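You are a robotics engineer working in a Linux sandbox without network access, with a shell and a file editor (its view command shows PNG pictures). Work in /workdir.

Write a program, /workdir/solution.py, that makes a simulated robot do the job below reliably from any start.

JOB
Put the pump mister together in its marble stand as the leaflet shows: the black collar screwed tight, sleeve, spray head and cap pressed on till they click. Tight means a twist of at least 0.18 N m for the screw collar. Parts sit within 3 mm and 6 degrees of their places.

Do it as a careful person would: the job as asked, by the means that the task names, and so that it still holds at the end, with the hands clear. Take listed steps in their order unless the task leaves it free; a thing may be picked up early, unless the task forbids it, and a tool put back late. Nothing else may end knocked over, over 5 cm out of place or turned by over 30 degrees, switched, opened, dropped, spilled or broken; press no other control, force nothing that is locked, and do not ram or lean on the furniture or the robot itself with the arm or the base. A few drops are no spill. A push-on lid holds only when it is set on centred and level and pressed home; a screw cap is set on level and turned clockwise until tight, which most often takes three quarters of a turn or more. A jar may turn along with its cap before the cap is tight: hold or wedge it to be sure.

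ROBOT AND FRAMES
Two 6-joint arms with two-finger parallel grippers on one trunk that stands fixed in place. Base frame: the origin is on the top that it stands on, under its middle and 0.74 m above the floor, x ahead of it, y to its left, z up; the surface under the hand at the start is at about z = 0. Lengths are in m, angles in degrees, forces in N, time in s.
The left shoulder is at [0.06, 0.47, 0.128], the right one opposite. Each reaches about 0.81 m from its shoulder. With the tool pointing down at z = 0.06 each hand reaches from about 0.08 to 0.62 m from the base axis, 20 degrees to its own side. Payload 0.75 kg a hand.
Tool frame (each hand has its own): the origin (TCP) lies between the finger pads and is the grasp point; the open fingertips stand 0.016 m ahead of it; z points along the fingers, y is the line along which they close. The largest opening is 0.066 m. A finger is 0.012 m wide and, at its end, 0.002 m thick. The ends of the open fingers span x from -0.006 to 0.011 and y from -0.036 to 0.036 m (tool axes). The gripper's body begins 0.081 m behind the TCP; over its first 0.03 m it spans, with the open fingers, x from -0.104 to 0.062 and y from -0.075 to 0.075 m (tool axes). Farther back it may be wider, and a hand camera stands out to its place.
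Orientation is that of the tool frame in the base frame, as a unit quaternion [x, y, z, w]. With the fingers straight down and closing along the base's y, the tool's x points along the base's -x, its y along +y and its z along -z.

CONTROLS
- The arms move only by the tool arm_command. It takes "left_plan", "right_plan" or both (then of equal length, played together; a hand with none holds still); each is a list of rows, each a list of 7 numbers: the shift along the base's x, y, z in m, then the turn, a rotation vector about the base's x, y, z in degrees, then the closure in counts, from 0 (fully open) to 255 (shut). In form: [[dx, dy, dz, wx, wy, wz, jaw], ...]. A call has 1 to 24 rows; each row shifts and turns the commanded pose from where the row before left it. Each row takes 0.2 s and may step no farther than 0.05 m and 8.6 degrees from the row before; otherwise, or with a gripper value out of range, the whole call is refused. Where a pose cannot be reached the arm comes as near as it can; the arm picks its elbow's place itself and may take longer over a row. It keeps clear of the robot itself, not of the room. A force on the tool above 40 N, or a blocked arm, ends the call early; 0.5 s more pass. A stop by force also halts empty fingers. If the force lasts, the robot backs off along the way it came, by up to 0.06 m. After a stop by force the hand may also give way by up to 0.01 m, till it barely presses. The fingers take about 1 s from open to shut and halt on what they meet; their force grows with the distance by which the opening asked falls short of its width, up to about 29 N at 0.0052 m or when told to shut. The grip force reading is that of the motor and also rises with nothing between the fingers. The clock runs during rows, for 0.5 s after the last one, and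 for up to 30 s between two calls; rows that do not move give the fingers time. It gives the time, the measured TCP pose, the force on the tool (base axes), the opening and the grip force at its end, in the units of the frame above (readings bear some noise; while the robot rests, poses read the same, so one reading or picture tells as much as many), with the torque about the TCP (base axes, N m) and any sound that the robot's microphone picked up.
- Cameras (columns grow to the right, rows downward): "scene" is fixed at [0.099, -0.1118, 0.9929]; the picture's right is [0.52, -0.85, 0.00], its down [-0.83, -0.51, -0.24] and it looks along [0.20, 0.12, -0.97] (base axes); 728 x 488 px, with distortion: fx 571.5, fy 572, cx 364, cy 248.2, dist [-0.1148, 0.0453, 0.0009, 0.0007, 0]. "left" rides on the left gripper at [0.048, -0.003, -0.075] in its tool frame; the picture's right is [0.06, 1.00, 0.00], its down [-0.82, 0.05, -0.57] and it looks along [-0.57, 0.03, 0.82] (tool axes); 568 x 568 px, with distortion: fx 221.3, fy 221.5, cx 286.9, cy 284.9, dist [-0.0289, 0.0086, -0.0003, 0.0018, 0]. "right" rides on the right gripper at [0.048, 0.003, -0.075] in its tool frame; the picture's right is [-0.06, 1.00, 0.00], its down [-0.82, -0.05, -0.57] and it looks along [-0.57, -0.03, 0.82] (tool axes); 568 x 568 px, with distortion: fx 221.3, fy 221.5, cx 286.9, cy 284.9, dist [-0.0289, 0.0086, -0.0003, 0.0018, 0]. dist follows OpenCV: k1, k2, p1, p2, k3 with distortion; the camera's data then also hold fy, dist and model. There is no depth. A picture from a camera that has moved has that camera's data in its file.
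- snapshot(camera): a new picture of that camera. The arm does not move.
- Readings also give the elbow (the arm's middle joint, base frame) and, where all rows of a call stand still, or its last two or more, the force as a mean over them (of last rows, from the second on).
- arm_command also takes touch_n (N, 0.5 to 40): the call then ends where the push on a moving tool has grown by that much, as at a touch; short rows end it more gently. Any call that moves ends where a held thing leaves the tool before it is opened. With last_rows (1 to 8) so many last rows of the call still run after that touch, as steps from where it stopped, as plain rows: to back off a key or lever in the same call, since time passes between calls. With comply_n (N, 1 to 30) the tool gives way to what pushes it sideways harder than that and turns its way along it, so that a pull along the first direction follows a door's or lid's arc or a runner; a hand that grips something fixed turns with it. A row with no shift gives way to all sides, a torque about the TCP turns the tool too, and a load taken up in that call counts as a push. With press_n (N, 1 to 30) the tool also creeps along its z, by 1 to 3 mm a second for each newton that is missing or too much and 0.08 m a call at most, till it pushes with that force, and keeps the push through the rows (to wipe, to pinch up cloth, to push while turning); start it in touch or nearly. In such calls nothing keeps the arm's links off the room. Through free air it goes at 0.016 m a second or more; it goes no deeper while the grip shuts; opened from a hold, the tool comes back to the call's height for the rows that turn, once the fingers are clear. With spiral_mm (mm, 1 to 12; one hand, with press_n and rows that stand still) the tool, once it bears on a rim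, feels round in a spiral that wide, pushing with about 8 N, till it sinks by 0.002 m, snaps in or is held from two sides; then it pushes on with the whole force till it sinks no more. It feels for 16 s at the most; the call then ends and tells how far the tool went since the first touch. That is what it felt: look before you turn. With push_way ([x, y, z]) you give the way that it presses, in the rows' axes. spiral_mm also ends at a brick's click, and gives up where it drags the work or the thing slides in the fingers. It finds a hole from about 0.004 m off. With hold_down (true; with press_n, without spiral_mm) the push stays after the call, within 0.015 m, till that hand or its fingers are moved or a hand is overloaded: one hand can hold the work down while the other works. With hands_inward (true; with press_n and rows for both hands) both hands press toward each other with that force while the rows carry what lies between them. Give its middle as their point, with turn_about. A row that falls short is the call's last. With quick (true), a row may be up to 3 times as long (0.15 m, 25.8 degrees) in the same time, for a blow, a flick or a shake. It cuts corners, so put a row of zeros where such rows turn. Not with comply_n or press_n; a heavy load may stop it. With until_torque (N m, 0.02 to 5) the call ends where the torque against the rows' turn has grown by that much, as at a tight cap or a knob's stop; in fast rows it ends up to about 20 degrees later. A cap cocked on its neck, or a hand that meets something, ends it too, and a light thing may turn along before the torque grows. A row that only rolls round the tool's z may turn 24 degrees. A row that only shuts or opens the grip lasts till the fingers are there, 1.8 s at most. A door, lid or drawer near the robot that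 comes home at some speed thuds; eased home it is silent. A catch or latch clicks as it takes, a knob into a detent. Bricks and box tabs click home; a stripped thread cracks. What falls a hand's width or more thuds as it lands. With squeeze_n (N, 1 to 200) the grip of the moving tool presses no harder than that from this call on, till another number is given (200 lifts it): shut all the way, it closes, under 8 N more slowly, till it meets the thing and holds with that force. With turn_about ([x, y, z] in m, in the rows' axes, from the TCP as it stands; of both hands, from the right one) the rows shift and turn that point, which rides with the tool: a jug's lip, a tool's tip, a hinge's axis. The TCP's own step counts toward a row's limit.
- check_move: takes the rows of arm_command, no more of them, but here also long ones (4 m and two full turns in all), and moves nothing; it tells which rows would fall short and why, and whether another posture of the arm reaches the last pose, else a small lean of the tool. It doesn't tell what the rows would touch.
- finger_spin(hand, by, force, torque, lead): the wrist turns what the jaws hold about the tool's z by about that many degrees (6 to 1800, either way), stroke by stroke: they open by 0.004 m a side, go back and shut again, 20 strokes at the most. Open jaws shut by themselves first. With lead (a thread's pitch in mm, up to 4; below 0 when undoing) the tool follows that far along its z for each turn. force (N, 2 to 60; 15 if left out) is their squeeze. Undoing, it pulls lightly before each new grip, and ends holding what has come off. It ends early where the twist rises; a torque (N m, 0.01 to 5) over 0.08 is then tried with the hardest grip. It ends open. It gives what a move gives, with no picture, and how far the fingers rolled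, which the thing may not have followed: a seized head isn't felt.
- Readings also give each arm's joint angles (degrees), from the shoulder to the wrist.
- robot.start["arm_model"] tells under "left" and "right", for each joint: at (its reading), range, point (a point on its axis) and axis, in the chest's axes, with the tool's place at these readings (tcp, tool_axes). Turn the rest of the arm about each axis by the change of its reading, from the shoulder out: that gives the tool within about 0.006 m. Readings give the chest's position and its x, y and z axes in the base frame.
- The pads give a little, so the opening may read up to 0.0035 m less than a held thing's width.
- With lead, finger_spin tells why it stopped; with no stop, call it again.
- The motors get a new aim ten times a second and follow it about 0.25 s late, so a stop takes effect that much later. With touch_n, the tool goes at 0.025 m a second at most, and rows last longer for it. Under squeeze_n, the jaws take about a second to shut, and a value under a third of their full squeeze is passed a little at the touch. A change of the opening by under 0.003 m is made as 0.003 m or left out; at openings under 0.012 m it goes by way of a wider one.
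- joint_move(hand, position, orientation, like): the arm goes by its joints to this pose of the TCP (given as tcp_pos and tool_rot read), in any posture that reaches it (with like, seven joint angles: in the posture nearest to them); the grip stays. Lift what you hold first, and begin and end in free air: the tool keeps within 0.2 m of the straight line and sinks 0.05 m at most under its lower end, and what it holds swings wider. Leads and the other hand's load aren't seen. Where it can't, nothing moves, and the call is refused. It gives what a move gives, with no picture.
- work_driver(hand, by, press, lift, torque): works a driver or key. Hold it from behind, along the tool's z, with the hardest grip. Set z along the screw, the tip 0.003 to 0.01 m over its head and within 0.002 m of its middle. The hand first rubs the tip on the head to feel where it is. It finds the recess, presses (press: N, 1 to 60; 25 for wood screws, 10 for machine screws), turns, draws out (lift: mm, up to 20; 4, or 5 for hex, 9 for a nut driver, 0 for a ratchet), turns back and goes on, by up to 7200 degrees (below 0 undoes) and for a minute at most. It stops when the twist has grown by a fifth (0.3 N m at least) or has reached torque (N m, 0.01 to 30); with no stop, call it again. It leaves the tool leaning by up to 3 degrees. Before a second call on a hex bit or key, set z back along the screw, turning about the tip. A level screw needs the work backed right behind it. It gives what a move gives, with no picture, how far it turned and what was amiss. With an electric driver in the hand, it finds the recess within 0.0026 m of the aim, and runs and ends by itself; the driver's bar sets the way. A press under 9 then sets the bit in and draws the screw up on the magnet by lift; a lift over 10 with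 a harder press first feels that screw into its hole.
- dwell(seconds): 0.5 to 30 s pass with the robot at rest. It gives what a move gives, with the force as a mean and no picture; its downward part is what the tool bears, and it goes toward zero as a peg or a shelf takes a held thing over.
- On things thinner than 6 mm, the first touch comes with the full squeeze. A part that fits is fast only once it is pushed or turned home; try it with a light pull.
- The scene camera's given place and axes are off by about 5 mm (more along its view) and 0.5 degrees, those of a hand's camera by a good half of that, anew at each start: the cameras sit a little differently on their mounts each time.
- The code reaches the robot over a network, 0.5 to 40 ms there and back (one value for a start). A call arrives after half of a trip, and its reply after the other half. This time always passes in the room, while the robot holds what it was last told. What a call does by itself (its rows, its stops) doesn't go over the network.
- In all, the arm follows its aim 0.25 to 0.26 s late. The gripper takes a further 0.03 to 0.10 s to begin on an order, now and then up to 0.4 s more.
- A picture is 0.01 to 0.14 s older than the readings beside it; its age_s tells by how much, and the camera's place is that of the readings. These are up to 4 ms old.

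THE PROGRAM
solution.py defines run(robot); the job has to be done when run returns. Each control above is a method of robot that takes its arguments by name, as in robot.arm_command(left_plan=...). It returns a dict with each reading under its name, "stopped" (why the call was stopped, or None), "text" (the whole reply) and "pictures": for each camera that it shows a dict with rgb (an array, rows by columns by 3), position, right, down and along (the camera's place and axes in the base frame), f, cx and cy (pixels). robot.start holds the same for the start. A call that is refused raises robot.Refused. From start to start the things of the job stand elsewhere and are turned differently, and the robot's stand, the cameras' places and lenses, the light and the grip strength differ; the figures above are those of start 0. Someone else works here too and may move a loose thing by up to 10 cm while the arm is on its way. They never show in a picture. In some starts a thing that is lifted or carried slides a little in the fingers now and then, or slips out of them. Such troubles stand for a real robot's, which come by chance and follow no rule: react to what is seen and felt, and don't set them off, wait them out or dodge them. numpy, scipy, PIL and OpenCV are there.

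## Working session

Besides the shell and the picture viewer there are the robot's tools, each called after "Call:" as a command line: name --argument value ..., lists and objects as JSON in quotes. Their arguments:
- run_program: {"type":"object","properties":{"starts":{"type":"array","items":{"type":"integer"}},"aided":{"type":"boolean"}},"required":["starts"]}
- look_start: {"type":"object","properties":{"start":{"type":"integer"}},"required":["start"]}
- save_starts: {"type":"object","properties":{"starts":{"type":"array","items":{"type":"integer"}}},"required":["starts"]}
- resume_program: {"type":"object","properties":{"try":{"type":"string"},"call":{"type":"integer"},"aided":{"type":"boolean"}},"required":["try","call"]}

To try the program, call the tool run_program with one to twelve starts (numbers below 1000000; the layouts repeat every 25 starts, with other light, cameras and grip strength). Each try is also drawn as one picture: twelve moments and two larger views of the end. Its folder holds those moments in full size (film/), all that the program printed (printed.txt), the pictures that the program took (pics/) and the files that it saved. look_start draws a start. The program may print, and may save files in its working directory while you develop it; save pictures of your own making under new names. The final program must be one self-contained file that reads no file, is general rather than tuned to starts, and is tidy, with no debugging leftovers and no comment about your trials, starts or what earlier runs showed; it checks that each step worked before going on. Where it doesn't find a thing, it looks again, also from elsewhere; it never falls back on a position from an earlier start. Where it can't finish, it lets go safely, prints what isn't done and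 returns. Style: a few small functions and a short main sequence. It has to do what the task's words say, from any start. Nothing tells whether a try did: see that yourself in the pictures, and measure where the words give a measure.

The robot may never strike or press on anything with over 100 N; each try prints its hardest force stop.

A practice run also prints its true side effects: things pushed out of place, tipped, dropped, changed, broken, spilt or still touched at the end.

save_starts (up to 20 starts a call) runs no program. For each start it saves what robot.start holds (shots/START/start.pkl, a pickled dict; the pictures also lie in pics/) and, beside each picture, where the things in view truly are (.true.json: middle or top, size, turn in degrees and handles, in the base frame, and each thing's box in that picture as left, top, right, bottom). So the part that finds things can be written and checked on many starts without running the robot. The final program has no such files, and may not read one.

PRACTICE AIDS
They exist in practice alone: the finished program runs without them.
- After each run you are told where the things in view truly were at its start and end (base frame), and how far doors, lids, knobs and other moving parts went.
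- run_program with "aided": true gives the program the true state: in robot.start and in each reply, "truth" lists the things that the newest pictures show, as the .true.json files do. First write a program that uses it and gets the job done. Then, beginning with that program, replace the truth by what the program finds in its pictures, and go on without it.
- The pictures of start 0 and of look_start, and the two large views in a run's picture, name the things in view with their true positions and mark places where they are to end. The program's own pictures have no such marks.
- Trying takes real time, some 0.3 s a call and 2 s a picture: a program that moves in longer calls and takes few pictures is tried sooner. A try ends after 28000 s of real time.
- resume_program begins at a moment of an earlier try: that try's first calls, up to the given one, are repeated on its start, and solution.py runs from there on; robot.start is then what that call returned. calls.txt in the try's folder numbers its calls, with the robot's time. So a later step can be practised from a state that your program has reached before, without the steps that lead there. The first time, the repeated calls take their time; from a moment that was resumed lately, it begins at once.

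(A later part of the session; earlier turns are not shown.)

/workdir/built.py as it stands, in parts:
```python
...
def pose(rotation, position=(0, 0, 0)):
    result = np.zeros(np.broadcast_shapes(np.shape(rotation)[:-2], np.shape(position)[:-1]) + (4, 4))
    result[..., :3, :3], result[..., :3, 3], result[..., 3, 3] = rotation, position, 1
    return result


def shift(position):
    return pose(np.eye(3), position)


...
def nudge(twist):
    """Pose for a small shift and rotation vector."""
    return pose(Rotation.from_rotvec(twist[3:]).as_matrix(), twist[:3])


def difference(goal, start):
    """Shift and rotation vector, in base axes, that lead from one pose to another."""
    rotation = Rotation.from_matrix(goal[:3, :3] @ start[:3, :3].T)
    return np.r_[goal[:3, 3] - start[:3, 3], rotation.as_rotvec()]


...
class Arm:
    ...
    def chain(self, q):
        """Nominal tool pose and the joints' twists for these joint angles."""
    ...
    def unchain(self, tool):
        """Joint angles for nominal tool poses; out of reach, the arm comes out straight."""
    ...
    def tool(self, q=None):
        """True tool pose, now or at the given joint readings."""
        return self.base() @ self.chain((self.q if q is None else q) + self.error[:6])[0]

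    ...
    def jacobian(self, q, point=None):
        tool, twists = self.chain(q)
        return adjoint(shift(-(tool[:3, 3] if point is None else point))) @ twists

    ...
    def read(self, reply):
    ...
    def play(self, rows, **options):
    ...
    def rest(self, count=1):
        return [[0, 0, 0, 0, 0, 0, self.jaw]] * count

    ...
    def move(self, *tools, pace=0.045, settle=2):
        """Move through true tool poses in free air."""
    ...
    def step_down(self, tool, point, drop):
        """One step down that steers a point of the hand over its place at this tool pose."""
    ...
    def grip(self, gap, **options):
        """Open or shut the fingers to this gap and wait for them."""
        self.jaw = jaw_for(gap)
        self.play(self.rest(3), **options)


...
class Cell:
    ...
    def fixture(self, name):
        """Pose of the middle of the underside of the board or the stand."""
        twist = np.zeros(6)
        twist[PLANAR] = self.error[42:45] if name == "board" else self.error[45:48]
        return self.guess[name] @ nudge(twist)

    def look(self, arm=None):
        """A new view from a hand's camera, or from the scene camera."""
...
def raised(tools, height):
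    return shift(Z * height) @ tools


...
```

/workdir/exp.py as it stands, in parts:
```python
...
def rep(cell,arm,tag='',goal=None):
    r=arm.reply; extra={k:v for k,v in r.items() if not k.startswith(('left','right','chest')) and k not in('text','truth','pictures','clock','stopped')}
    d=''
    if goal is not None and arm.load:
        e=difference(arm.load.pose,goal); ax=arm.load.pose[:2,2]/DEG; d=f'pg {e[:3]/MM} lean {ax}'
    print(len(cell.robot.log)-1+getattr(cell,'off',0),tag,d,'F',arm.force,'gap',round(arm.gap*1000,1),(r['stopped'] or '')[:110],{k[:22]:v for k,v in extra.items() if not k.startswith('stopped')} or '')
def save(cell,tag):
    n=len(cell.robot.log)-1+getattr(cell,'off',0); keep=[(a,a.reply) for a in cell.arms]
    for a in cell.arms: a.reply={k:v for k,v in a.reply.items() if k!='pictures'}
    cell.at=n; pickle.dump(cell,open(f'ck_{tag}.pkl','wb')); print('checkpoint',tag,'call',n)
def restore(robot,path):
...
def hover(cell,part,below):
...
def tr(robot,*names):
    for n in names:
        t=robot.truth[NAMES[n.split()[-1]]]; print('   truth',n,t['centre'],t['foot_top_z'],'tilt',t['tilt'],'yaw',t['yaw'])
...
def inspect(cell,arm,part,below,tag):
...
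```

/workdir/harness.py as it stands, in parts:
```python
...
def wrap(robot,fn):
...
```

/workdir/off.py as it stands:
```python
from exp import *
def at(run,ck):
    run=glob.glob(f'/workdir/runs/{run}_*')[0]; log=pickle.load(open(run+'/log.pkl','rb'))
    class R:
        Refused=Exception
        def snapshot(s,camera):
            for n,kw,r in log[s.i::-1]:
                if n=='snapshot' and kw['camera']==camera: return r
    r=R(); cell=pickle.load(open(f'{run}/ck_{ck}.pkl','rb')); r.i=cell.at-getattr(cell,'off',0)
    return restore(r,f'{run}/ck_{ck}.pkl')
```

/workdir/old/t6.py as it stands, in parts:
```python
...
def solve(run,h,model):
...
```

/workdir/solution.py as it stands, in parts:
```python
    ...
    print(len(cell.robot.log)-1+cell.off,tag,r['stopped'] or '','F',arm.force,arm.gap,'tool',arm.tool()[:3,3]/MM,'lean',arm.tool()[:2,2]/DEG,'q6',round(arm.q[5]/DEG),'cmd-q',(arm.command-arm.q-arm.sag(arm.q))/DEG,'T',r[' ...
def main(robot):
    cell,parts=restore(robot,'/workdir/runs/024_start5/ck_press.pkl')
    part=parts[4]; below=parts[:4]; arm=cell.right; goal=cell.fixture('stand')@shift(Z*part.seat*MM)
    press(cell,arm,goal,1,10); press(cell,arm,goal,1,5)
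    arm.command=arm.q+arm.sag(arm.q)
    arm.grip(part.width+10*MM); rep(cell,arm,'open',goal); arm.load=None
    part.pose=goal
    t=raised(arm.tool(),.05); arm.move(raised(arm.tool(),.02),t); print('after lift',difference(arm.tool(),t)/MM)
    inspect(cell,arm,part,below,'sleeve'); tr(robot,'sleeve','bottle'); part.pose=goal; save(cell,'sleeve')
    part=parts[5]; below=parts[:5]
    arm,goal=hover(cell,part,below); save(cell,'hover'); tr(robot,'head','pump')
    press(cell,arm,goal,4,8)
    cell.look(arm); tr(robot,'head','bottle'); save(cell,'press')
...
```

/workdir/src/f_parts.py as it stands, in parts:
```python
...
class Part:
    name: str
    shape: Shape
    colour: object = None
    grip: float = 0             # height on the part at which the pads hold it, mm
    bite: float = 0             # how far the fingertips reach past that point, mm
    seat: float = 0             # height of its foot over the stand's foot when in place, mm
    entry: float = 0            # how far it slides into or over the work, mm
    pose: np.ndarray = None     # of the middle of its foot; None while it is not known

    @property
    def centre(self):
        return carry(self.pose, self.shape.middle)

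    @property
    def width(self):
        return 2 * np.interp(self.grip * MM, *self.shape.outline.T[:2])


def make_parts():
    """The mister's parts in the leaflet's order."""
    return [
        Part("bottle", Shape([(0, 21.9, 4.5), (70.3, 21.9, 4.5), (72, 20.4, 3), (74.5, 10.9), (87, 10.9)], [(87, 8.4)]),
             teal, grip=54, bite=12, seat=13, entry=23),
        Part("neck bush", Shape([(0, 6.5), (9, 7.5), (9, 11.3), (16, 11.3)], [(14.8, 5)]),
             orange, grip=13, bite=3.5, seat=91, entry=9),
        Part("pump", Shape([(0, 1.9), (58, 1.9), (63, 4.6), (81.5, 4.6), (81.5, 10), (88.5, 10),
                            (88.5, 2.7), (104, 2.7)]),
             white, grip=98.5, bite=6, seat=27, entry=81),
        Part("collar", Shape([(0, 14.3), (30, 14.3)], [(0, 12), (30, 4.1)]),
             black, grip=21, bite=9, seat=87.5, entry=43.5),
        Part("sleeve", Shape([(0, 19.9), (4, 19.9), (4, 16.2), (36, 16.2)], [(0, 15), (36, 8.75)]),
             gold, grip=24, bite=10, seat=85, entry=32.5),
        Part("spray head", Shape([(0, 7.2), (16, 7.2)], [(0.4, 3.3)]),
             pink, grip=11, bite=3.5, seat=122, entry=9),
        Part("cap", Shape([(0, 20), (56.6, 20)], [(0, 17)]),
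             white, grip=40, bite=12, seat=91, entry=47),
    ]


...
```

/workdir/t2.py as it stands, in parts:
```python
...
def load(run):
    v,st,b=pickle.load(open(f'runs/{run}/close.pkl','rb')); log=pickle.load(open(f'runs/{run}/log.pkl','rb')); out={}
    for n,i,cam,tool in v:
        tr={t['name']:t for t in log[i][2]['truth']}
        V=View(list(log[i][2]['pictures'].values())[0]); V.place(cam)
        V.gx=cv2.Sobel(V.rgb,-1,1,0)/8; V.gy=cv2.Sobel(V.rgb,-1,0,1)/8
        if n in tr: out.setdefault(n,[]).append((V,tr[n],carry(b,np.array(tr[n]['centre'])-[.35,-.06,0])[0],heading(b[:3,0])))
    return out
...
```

```bash
cd /workdir && cat runs/025_start5/dev.txt | cut -c1-500
```

```text
314 press1 pg [ 0.3  -3.82 -1.9 ] lean [-0.58 -1.29] F [-2.  -1.6  4.2] gap 32.2  
315 press1 pg [ 0.18 -3.78 -2.  ] lean [-0.52 -1.39] F [-1.4 -1.5  5.1] gap 32.2  
316 open pg [-2.36 -2.87 -2.48] lean [-0.37 -1.19] F [0.5 2.2 9.8] gap 42.0  
after lift [ -1.62  -4.54 -13.56 -36.19  21.93 -14.93]
   inspected (np.float64(0.710021273078292), np.float64(45.184424800284745)) [np.float64(0.77)] [ 0.09 -0.16  0.38] pose [339.37 -60.01  97.38] lean [-0.   -0.03]
   truth sleeve [0.34, -0.06, 0.115] [0.097, 0.133] tilt 0 yaw 136.0
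   truth bottle [0.34, -0.06, 0.069] [0.025, 0.112] tilt 0 yaw 180.0
checkpoint sleeve call 318
spray head right True pitch 0.0
328 taken  F [ 1.5  1.5 -2.9] gap 13.8  
330 hover pg [ 0.17  0.1  20.55] lean [-0.03 -0.01] F [3.9 6.5 3.9] gap 13.8  
331 sunk pg [-0.21 -0.49 17.58] lean [0.12 0.2 ] F [4.5 8.  2.9] gap 13.8  
   measured 0.83 [-0.89 -0.51 -0.11] [-2.87  1.68 -0.04] anchor [(0.64, array([-0.6 , -0.46, -0.49]))] pose [338.17 -60.85 151.47]
332 measured pg [-1.11 -1.   17.47] lean [1.8  3.07] F [4.5 8.  2.9] gap 13.8  
333 sunk pg [-0.14 -0.19  8.48] lean [1.34 2.71] F [ 9.1 12.5  2.7] gap 13.8  
   measured 0.76 [-0.24 -0.31  0.13] [-2.32  1.35 -0.02] anchor [(0.66, array([-0.45, -0.23, -0.3 ]))] pose [338.89 -60.34 142.61]
334 measured pg [-0.38 -0.49  8.61] lean [2.7  5.02] F [ 9.1 12.5  2.7] gap 13.8  
checkpoint hover call 334
   truth head [0.34, -0.06, 0.151] [0.143, 0.159] tilt 0 yaw -108.0
   truth pump [0.34, -0.06, 0.091] [0.039, 0.143] tilt 0 yaw 83.0
335 press4 pg [-0.02 -0.54  6.37] lean [2.25 4.14] F [ 5.7 10.5  7.5] gap 13.8  
   truth head [0.34, -0.06, 0.149] [0.141, 0.157] tilt 1 yaw -108.0
   truth bottle [0.34, -0.06, 0.068] [0.025, 0.112] tilt 0 yaw 180.0
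checkpoint press call 336
calls 24 real 45
```

```bash
cd /workdir && cat > t13.py <<'E'
from off import *
cell,parts=at('024','press')
rowsA=[]
for run in ('011','012','013','014','015','016','017','022','023','025'):
    d=glob.glob(f'runs/{run}_*')[0]; log=pickle.load(open(d+'/log.pkl','rb'))
    for arm in cell.arms:
        s=arm.side; prev=None
        for n,kw,r in log:
            if s+'_tcp_pos' not in r: continue
            arm.load=None; arm.read(r); q=arm.q.copy(); tau=arm.jacobian(q).T@np.r_[r[s+'_ft_force'],r[s+'_ft_torque']]
            if n=='arm_command' and s+'_plan' in kw and prev is not None and not r['stopped'] and 'press_n' not in kw:
                rows=np.array(kw[s+'_plan']); 
                if np.abs(rows[:,:3].sum(0)).max()<.012 and np.abs(rows[:,3:6].sum(0)).max()<2 and not rows[-1,:6].any():
                    c0=prev[0]+arm.sag(prev[0]); T=arm.chain(c0)[0]
                    for w in rows: T=shift(T[:3,3]+w[:3])@nudge(np.r_[0,0,0,w[3:6]*DEG])@pose(T[:3,:3])
                    dc=arm.unchain(T)-c0
                    rowsA.append((int(run),*((dc-(q-prev[0]))/DEG),*(tau-prev[1])))
            prev=q,tau
A=np.array(rowsA); print(len(A))
for j in range(6):
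    x,y=A[:,1+j],A[:,7+j]; print(j,'k',round(-(x@y)/(x@x),3),'r',round(np.corrcoef(x,y)[0,1],2),'sx',x.std().round(2),'sy',y.std().round(2))
E
python3 t13.py
```

```text
193
0 k 0.561 r -0.14 sx 0.1 sy 0.39
1 k 0.096 r -0.03 sx 0.33 sy 1.25
2 k 2.599 r -0.42 sx 0.32 sy 1.94
3 k 0.121 r -0.13 sx 0.14 sy 0.13
4 k 0.372 r -0.08 sx 0.29 sy 1.23
5 k 0.129 r -0.77 sx 0.4 sy 0.07
```

```bash
cd /workdir && python3 - <<'E'
s=open('solution.py').read()
i=s.index('def main')
s=s[:i]+'''def main(robot):
    cell,parts=restore(robot,'/workdir/runs/025_start5/ck_hover.pkl')
    part=parts[5]; below=parts[:5]; arm=cell.right; goal=cell.fixture('stand')@shift(Z*part.seat*MM)
    for k in range(14):
        step=np.linalg.solve(arm.jacobian(arm.q),np.r_[0,0,-3*MM,0,0,0])
        arm.play(arm.rows(arm.command+step,.002)+arm.rest(2)); rep(cell,arm,f'own{k}',goal)
        print('     cmd-q',(arm.command-arm.q-arm.sag(arm.q))/DEG,'Jz',arm.jacobian(arm.q)[2],'mean',arm.reply['right_mean force'])
        if k%2: cell.look(arm); tr(robot,'head')
        if arm.force[2]>29: break
    save(cell,'press')
def run(robot): harness.wrap(robot,main)
'''
open('solution.py','w').write(s)
E
```

```text
(no output)
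```

Call:
resume_program --try "025_start5" --call 334 --aided true

```text
start 5: the program ran to its end; ended at 502 s after 21 calls; force stops 0; side effects: mister button is still touched; picture: runs/026_start5/film.png
truly, at the start (base frame, m): square mister bottle middle [0.21, 0.079, 0.056], turned -145.0 degrees; neck bush middle [0.415, 0.145, 0.02], turned -156.0 degrees; spray pump middle [0.425, 0.065, 0.07], turned 90.0 degrees; screw collar middle [0.433, -0.341, 0.015], turned 27.0 degrees; gold sleeve middle [0.457, -0.094, 0.03], turned 138.0 degrees; spray head middle [0.291, -0.321, 0.008], turned -127.0 degrees; tall mister cap middle [0.323, -0.172, 0.041], turned -153.0 degrees; marble mister stand middle [0.34, -0.06, 0.03], turned -90.0 degrees; mister work board middle [0.35, -0.06, 0.049], turned -90.0 degrees; mister leaflet middle [0.61, -0.06, 0.133], turned -90.0 degrees; black sock tray middle [0.285, -0.525, 0.018], turned -90.0 degrees
truly, at the end (base frame, m): square mister bottle middle [0.341, -0.059, 0.068], turned 180.0 degrees; screw collar middle [0.341, -0.059, 0.114], turned 56.0 degrees; gold sleeve middle [0.341, -0.059, 0.115], turned 136.0 degrees; spray head middle [0.341, -0.059, 0.142], turned -108.0 degrees; tall mister cap middle [0.323, -0.172, 0.041], turned -153.0 degrees; marble mister stand middle [0.34, -0.06, 0.03], turned -90.0 degrees; mister work board middle [0.35, -0.06, 0.049], turned -90.0 degrees; mister leaflet middle [0.61, -0.06, 0.133], turned -90.0 degrees
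```

```bash
cd /workdir && cat runs/026_start5/dev.txt | cut -c1-500
```

```text
335 own0 pg [-0.18 -0.62  7.56] lean [2.65 4.61] F [ 7.  10.7  2.8] gap 13.8  
     cmd-q [-0.08 -0.53  0.38 -0.01 -0.19  0.12] Jz [ 0.   -0.5  -0.31 -0.   -0.01 -0.  ] mean [7.64, 11.99, 3.96]
336 own1 pg [ 0.27 -0.2   7.34] lean [2.55 4.56] F [5.6 8.  4.4] gap 13.8  
     cmd-q [-0.09 -0.58  0.99  0.05 -0.65  0.11] Jz [ 0.   -0.5  -0.31 -0.   -0.01 -0.  ] mean [5.07, 8.07, 4.26]
   truth head [0.341, -0.06, 0.15] [0.142, 0.158] tilt 1 yaw -108.0
338 own2 pg [ 0.22 -0.22  6.5 ] lean [2.4  4.35] F [2.9 4.3 3.6] gap 13.8  
     cmd-q [-0.1  -0.34  1.    0.06 -0.65  0.11] Jz [ 0.   -0.5  -0.31 -0.   -0.01  0.  ] mean [5.48, 7.83, 5.83]
339 own3 pg [ 0.29 -0.14  6.27] lean [2.25 4.14] F [6.8 9.7 7.4] gap 13.8  
     cmd-q [-0.1  -0.12  1.17  0.07 -0.78  0.11] Jz [ 0.   -0.5  -0.31 -0.   -0.01 -0.  ] mean [6.23, 9.77, 8.49]
   truth head [0.341, -0.06, 0.149] [0.14, 0.157] tilt 1 yaw -108.0
341 own4 pg [ 0.06 -0.1   4.81] lean [2.04 3.79] F [4.8 8.7 9.3] gap 13.8  
     cmd-q [-0.11  0.28  0.8   0.04 -0.39  0.1 ] Jz [ 0.   -0.5  -0.31 -0.   -0.01  0.  ] mean [5.38, 8.72, 9.96]
342 own5 pg [ 0.04 -0.06  4.61] lean [2.1  3.68] F [ 5.1  7.9 11.1] gap 13.8  
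     cmd-q [-0.07  0.34  1.24 -0.07 -0.84  0.15] Jz [ 0.   -0.5  -0.31 -0.   -0.01  0.  ] mean [4.92, 8.26, 10.32]
   truth head [0.341, -0.06, 0.147] [0.139, 0.155] tilt 2 yaw -108.0
344 own6 pg [0.34 0.24 4.05] lean [1.84 3.43] F [ 4.6  7.6 13.4] gap 13.8  
     cmd-q [-0.09  0.58  1.31 -0.   -0.79  0.12] Jz [ 0.   -0.5  -0.31 -0.   -0.01  0.  ] mean [4.47, 7.4, 12.28]
345 own7 pg [0.21 0.28 0.75] lean [1.9  3.32] F [3.3 5.4 8.3] gap 13.8  {'heard': 'snap'}
     cmd-q [-0.06  0.63  1.17 -0.1  -0.64  0.16] Jz [ 0.   -0.5  -0.31 -0.   -0.01 -0.  ] mean [3.29, 5.11, 7.79]
   truth head [0.341, -0.059, 0.143] [0.135, 0.152] tilt 2 yaw -108.0
347 own8 pg [ 0.69  0.41 -0.18] lean [1.69 3.22] F [ 3.7  6.1 13.2] gap 13.8  
     cmd-q [-0.07  0.73  1.39  0.01 -0.76  0.14] Jz [ 0.   -0.5  -0.31 -0.   -0.01 -0.  ] mean [4.2, 6.5, 13.21]
348 own9 pg [ 0.75  0.49 -0.31] lean [1.54 3.01] F [ 3.2  4.8 15.6] gap 13.8  
     cmd-q [-0.07  0.96  1.55  0.02 -0.9   0.14] Jz [ 0.   -0.5  -0.31 -0.   -0.01 -0.  ] mean [2.68, 4.52, 15.39]
   truth head [0.341, -0.059, 0.142] [0.134, 0.151] tilt 3 yaw -108.0
350 own10 pg [ 0.88  0.56 -0.38] lean [1.24 2.6 ] F [ 2.3  3.4 17.5] gap 13.8  
     cmd-q [-0.07  1.42  1.36  0.04 -0.65  0.14] Jz [ 0.   -0.5  -0.32 -0.   -0.02 -0.  ] mean [2.66, 4.27, 17.49]
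351 own11 pg [ 1.    0.83 -0.4 ] lean [1.19 2.44] F [ 0.7  2.8 19.7] gap 13.8  
     cmd-q [-0.06  1.52  1.75 -0.   -0.99  0.06] Jz [ 0.   -0.5  -0.32 -0.   -0.02 -0.  ] mean [1.04, 2.1, 19.4]
   truth head [0.341, -0.059, 0.142] [0.134, 0.151] tilt 3 yaw -108.0
353 own12 pg [ 1.    0.83 -0.45] lean [0.94 2.19] F [ 1.2  0.9 21.5] gap 13.8  
     cmd-q [-0.09  1.87  1.75  0.06 -0.97  0.02] Jz [ 0.   -0.5  -0.32 -0.   -0.02  0.  ] mean [0.92, 1.72, 21.51]
354 own13 pg [ 1.17  1.01 -0.88] lean [0.78 1.98] F [ 0.1  1.2 24.5] gap 13.8  
     cmd-q [-0.09  2.07  1.9   0.07 -1.06  0.07] Jz [ 0.   -0.5  -0.32 -0.   -0.02  0.  ] mean [0.67, 1.26, 24.61]
   truth head [0.341, -0.059, 0.142] [0.134, 0.15] tilt 3 yaw -108.0
checkpoint press call 355
calls 22 real 27
```

```bash
cd /workdir && python3 - <<'E'
import re
p='src/f_parts.py'; s=open(p).read()
s=s.replace("""    entry: float = 0            # how far it slides into or over the work, mm
""","""    entry: float = 0            # how far above its seat it begins to pass the work, mm
    inside: float = 0           # how far above its seat it is past all that it can catch on, mm
    fastening: str = ""         # "screw" or "snap"
    sway: float = 0.7           # how far it may turn between the pads, degrees
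""")
s=s.replace("seat=13, entry=23)","seat=13, entry=23, inside=6)").replace("seat=91, entry=9)","seat=91, entry=9, inside=4.5)")
s=s.replace("seat=27, entry=81)","seat=27, entry=80, inside=8, sway=3)")
s=s.replace("seat=87.5, entry=43.5)","seat=87.5, entry=43.5, inside=13, fastening=\"screw\")")
s=s.replace("grip=24, bite=10, seat=85, entry=32.5)","grip=18, bite=10, seat=85, entry=46, inside=12, fastening=\"snap\")")
s=s.replace("seat=122, entry=9)","seat=122.3, entry=8.7, inside=6.5, fastening=\"snap\")")
s=s.replace("grip=40, bite=12, seat=91, entry=47)","grip=34, bite=12, seat=89, entry=49.5, inside=12, fastening=\"snap\")")
open(p,'w').write(s)
s=open('solution.py').read()
i=s.index('def main')
s=s[:i]+'''def main(robot):
    cell,parts=restore(robot,'/workdir/runs/026_start5/ck_press.pkl')
    part=parts[5]; below=parts[:5]; arm=cell.right; goal=cell.fixture('stand')@shift(Z*part.seat*MM)
    arm.play([[0,0,.002,0,0,0,arm.jaw]]*4,touch_n=1); rep(cell,arm,'relax',goal)
    arm.play(arm.rest(3)); rep(cell,arm,'rest',goal)
    arm.grip(part.width+16*MM); rep(cell,arm,'open',goal); arm.load=None
    part.pose=goal
    t=raised(arm.tool(),.03); arm.move(raised(arm.tool(),.015),t); print('after lift',difference(arm.tool(),t)/MM)
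    inspect(cell,arm,part,below,'head'); tr(robot,'head','bottle'); part.pose=goal; save(cell,'head')
    part=parts[6]; below=parts[:6]
    arm,goal=hover(cell,part,below); save(cell,'hover'); tr(robot,'cap','head')
    for k in range(30):
        arm.step_down(goal@inv(arm.hold),arm.hold[:3,3],3.5*MM); rep(cell,arm,'down',goal)
        if arm.force[2]>9: cell.look(arm); tr(robot,'cap')
        if arm.force[2]>28 or 'heard' in arm.reply: break
    save(cell,'press')
def run(robot): harness.wrap(robot,main)
'''
open('solution.py','w').write(s)
E
```

```text
(no output)
```

Call:
resume_program --try "026_start5" --call 355 --aided true

```text
start 5: the program ran to its end; ended at 556 s after 46 calls; force stops 0; side effects: mister cover is still touched; picture: runs/027_start5/film.png
truly, at the start (base frame, m): square mister bottle middle [0.21, 0.079, 0.056], turned -145.0 degrees; neck bush middle [0.415, 0.145, 0.02], turned -156.0 degrees; spray pump middle [0.425, 0.065, 0.07], turned 90.0 degrees; screw collar middle [0.433, -0.341, 0.015], turned 27.0 degrees; gold sleeve middle [0.457, -0.094, 0.03], turned 138.0 degrees; spray head middle [0.291, -0.321, 0.008], turned -127.0 degrees; tall mister cap middle [0.323, -0.172, 0.041], turned -153.0 degrees; marble mister stand middle [0.34, -0.06, 0.03], turned -90.0 degrees; mister work board middle [0.35, -0.06, 0.049], turned -90.0 degrees; mister leaflet middle [0.61, -0.06, 0.133], turned -90.0 degrees; black sock tray middle [0.285, -0.525, 0.018], turned -90.0 degrees
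truly, at the end (base frame, m): square mister bottle middle [0.341, -0.059, 0.068], turned 180.0 degrees; spray pump middle [0.341, -0.059, 0.091], turned 83.0 degrees; gold sleeve middle [0.341, -0.059, 0.115], turned 136.0 degrees; spray head middle [0.341, -0.059, 0.142], turned -107.0 degrees; tall mister cap middle [0.341, -0.059, 0.13], turned -94.0 degrees; marble mister stand middle [0.34, -0.06, 0.03], turned -90.0 degrees; mister work board middle [0.35, -0.06, 0.049], turned -90.0 degrees; mister leaflet middle [0.61, -0.06, 0.133], turned -90.0 degrees
```

```bash
cd /workdir && cat runs/027_start5/dev.txt | cut -c1-300
```

```text
356 relax pg [ 0.94  0.76 -0.88] lean [0.84 1.88] F [1.9 1.6 3.4] gap 13.8 stopped in row 2 (right hand): the force on the tool changed by as much as was asked; the commanded pose now l 
357 rest pg [ 0.94  0.76 -0.78] lean [0.84 1.88] F [0.7 1.8 3.2] gap 13.8  
358 open pg [ 0.84  0.76 -0.78] lean [0.84 1.88] F [2.  3.  0.9] gap 30.8  
after lift [ 0.09 -0.3  -2.79 -2.67  0.89  0.6 ]
   inspected (np.float64(0.7052359875511283), np.float64(10.75205527891432)) [np.float64(0.68)] [-0.04  0.02  0.03] pose [339.24 -59.83 134.33] lean [-0.01 -0.01]
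   truth head [0.341, -0.059, 0.142] [0.134, 0.151] tilt 2 yaw -108.0
   truth bottle [0.341, -0.059, 0.069] [0.025, 0.112] tilt 0 yaw 180.0
checkpoint head call 360
cap right True pitch 0.0
370 taken  F [ 1.   0.7 -5.8] gap 38.8  
372 hover pg [ 0.06  0.18 61.31] lean [0.16 0.22] F [ 9.1 13.7  4.3] gap 38.8  
374 sunk pg [ 0.15 -0.13 58.01] lean [0.16 0.22] F [ 8.1 12.8  4.2] gap 38.8  
   measured 0.89 [-0.87  0.25 -0.7 ] [ 0.21  0.01 -0.04] anchor [(0.66, array([-0.88, -0.89, -0.83]))] pose [338.55 -59.74 158.31]
375 measured pg [-0.72  0.12 57.31] lean [0.17 0.01] F [ 8.1 12.8  4.2] gap 38.8  
377 sunk pg [-0.15  0.03 52.28] lean [ 0.02 -0.2 ] F [ 8.6 14.6  3.5] gap 38.8  
   measured 0.87 [-0.27 -0.61 -0.4 ] [-2.18  1.39 -0.07] anchor [(0.69, array([-0.92, -1.02, -0.92]))] pose [338.85 -60.43 152.88]
378 measured pg [-0.43 -0.58 51.88] lean [1.41 1.98] F [ 8.6 14.6  3.5] gap 38.8  
checkpoint hover call 378
   truth cap [0.34, -0.06, 0.183] [0.154, 0.211] tilt 0 yaw -93.0
   truth head [0.341, -0.059, 0.142] [0.134, 0.151] tilt 2 yaw -108.0
379 down pg [ 0.74 -0.67 48.78] lean [0.96 1.35] F [ 9.3 13.9  4.1] gap 38.8  
380 down pg [ 0.44 -1.52 44.71] lean [0.61 0.78] F [ 7.9 12.5  4. ] gap 38.8  
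381 down pg [ 0.12 -0.13 41.74] lean [0.2  0.32] F [ 9.3 13.   3.5] gap 38.8  
382 down pg [ 0.48  0.1  39.73] lean [0.1  0.27] F [ 7.9 11.2  3.3] gap 38.8  
383 down pg [ 0.19 -0.15 34.34] lean [0.2  0.32] F [ 8.9 11.7  2.5] gap 38.8  
384 down pg [ 0.18  0.27 30.81] lean [0.05 0.11] F [ 7.8 12.7  3.4] gap 38.8  
385 down pg [-0.43 -0.48 27.81] lean [-0.1   0.16] F [ 8.2 11.9  2.4] gap 38.8  
386 down pg [-0.01 -0.29 25.29] lean [-0.15  0.01] F [ 7.2 11.1  2.5] gap 38.8  
387 down pg [-0.41 -0.2  23.19] lean [-0.15  0.01] F [ 6.7 10.5  3.3] gap 38.8  
388 down pg [ 0.19  0.43 20.57] lean [-0.31 -0.19] F [5.4 8.  3. ] gap 38.8  
389 down pg [-0.34  0.2  17.49] lean [ 0.01 -0.3 ] F [5.4 7.4 1.2] gap 38.8  
390 down pg [-0.09 -0.28 13.88] lean [-0.1  -0.35] F [6.2 9.  2.2] gap 38.8  
391 down pg [-0.09  0.01 12.78] lean [-0.1  -0.35] F [3.4 4.9 1.3] gap 38.8  
392 down pg [ 0.14  0.31 12.07] lean [-0.15 -0.5 ] F [2.8 4.8 2.3] gap 38.8  
393 down pg [ 0.36 -0.27  8.87] lean [-0.2 -0.4] F [3.5 5.2 4. ] gap 38.8  
394 down pg [ 0.34 -0.24  8.46] lean [-0.3  -0.45] F [0.8 1.6 3. ] gap 38.8  
395 down pg [0.33 0.05 6.26] lean [-0.3  -0.45] F [3.3 3.1 4.6] gap 38.8  
396 down pg [-1.03 -1.35  0.72] lean [0.05 0.12] F [-3.8 -7.  -0.4] gap 38.8  
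397 down pg [-0.9  -1.18  0.23] lean [0.15 0.17] F [-5.1 -7.5  3. ] gap 38.8  
398 down pg [ 0.49  1.22 -0.42] lean [-0.25 -0.3 ] F [-0.2 -0.3  9.6] gap 38.8  
   truth cap [0.341, -0.059, 0.131] [0.102, 0.159] tilt 1 yaw -94.0
400 down pg [ 0.86  0.98 -1.55] lean [-0.51 -0.55] F [ 1.3  2.7 14.4] gap 38.8  {'heard': 'snap'}
   truth cap [0.341, -0.059, 0.13] [0.101, 0.158] tilt 0 yaw -94.0
checkpoint press call 401
calls 47 real 65
```

```bash
cd /workdir && python3 - <<'E'
import pickle
log=pickle.load(open('runs/027_start5/log.pkl','rb'))
print(log[1][2]['stopped']); print(log[-2][2]['text'][-200:])
E
ls v | head -40; ls runs/027_start5/film
```

```text
stopped in row 2 (right hand): the force on the tool changed by as much as was asked; the commanded pose now lies on the row's line, as far along as the tool got
0.313, 0.369]
right joints allow a turn about the tool's z of: [170.0, -170.0]
chest position: [-0.0, -0.0002, 0.128]
chest axes: [[1.0, 0.0, 0.0001], [0.0, 1.0, 0.0], [-0.0001, 0.0, 1.0]]
heard: snap
008_start0.png
008_start11.png
a.png
b.png
scenes0.png
scenes1.png
scenes2.png
scenes3.png
scenes4.png
00_483s.png
01_483s.png
02_511s.png
03_511s.png
04_511s.png
05_511s.png
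06_539s.png
07_539s.png
08_539s.png
09_539s.png
10_556s.png
11_556s.png
```

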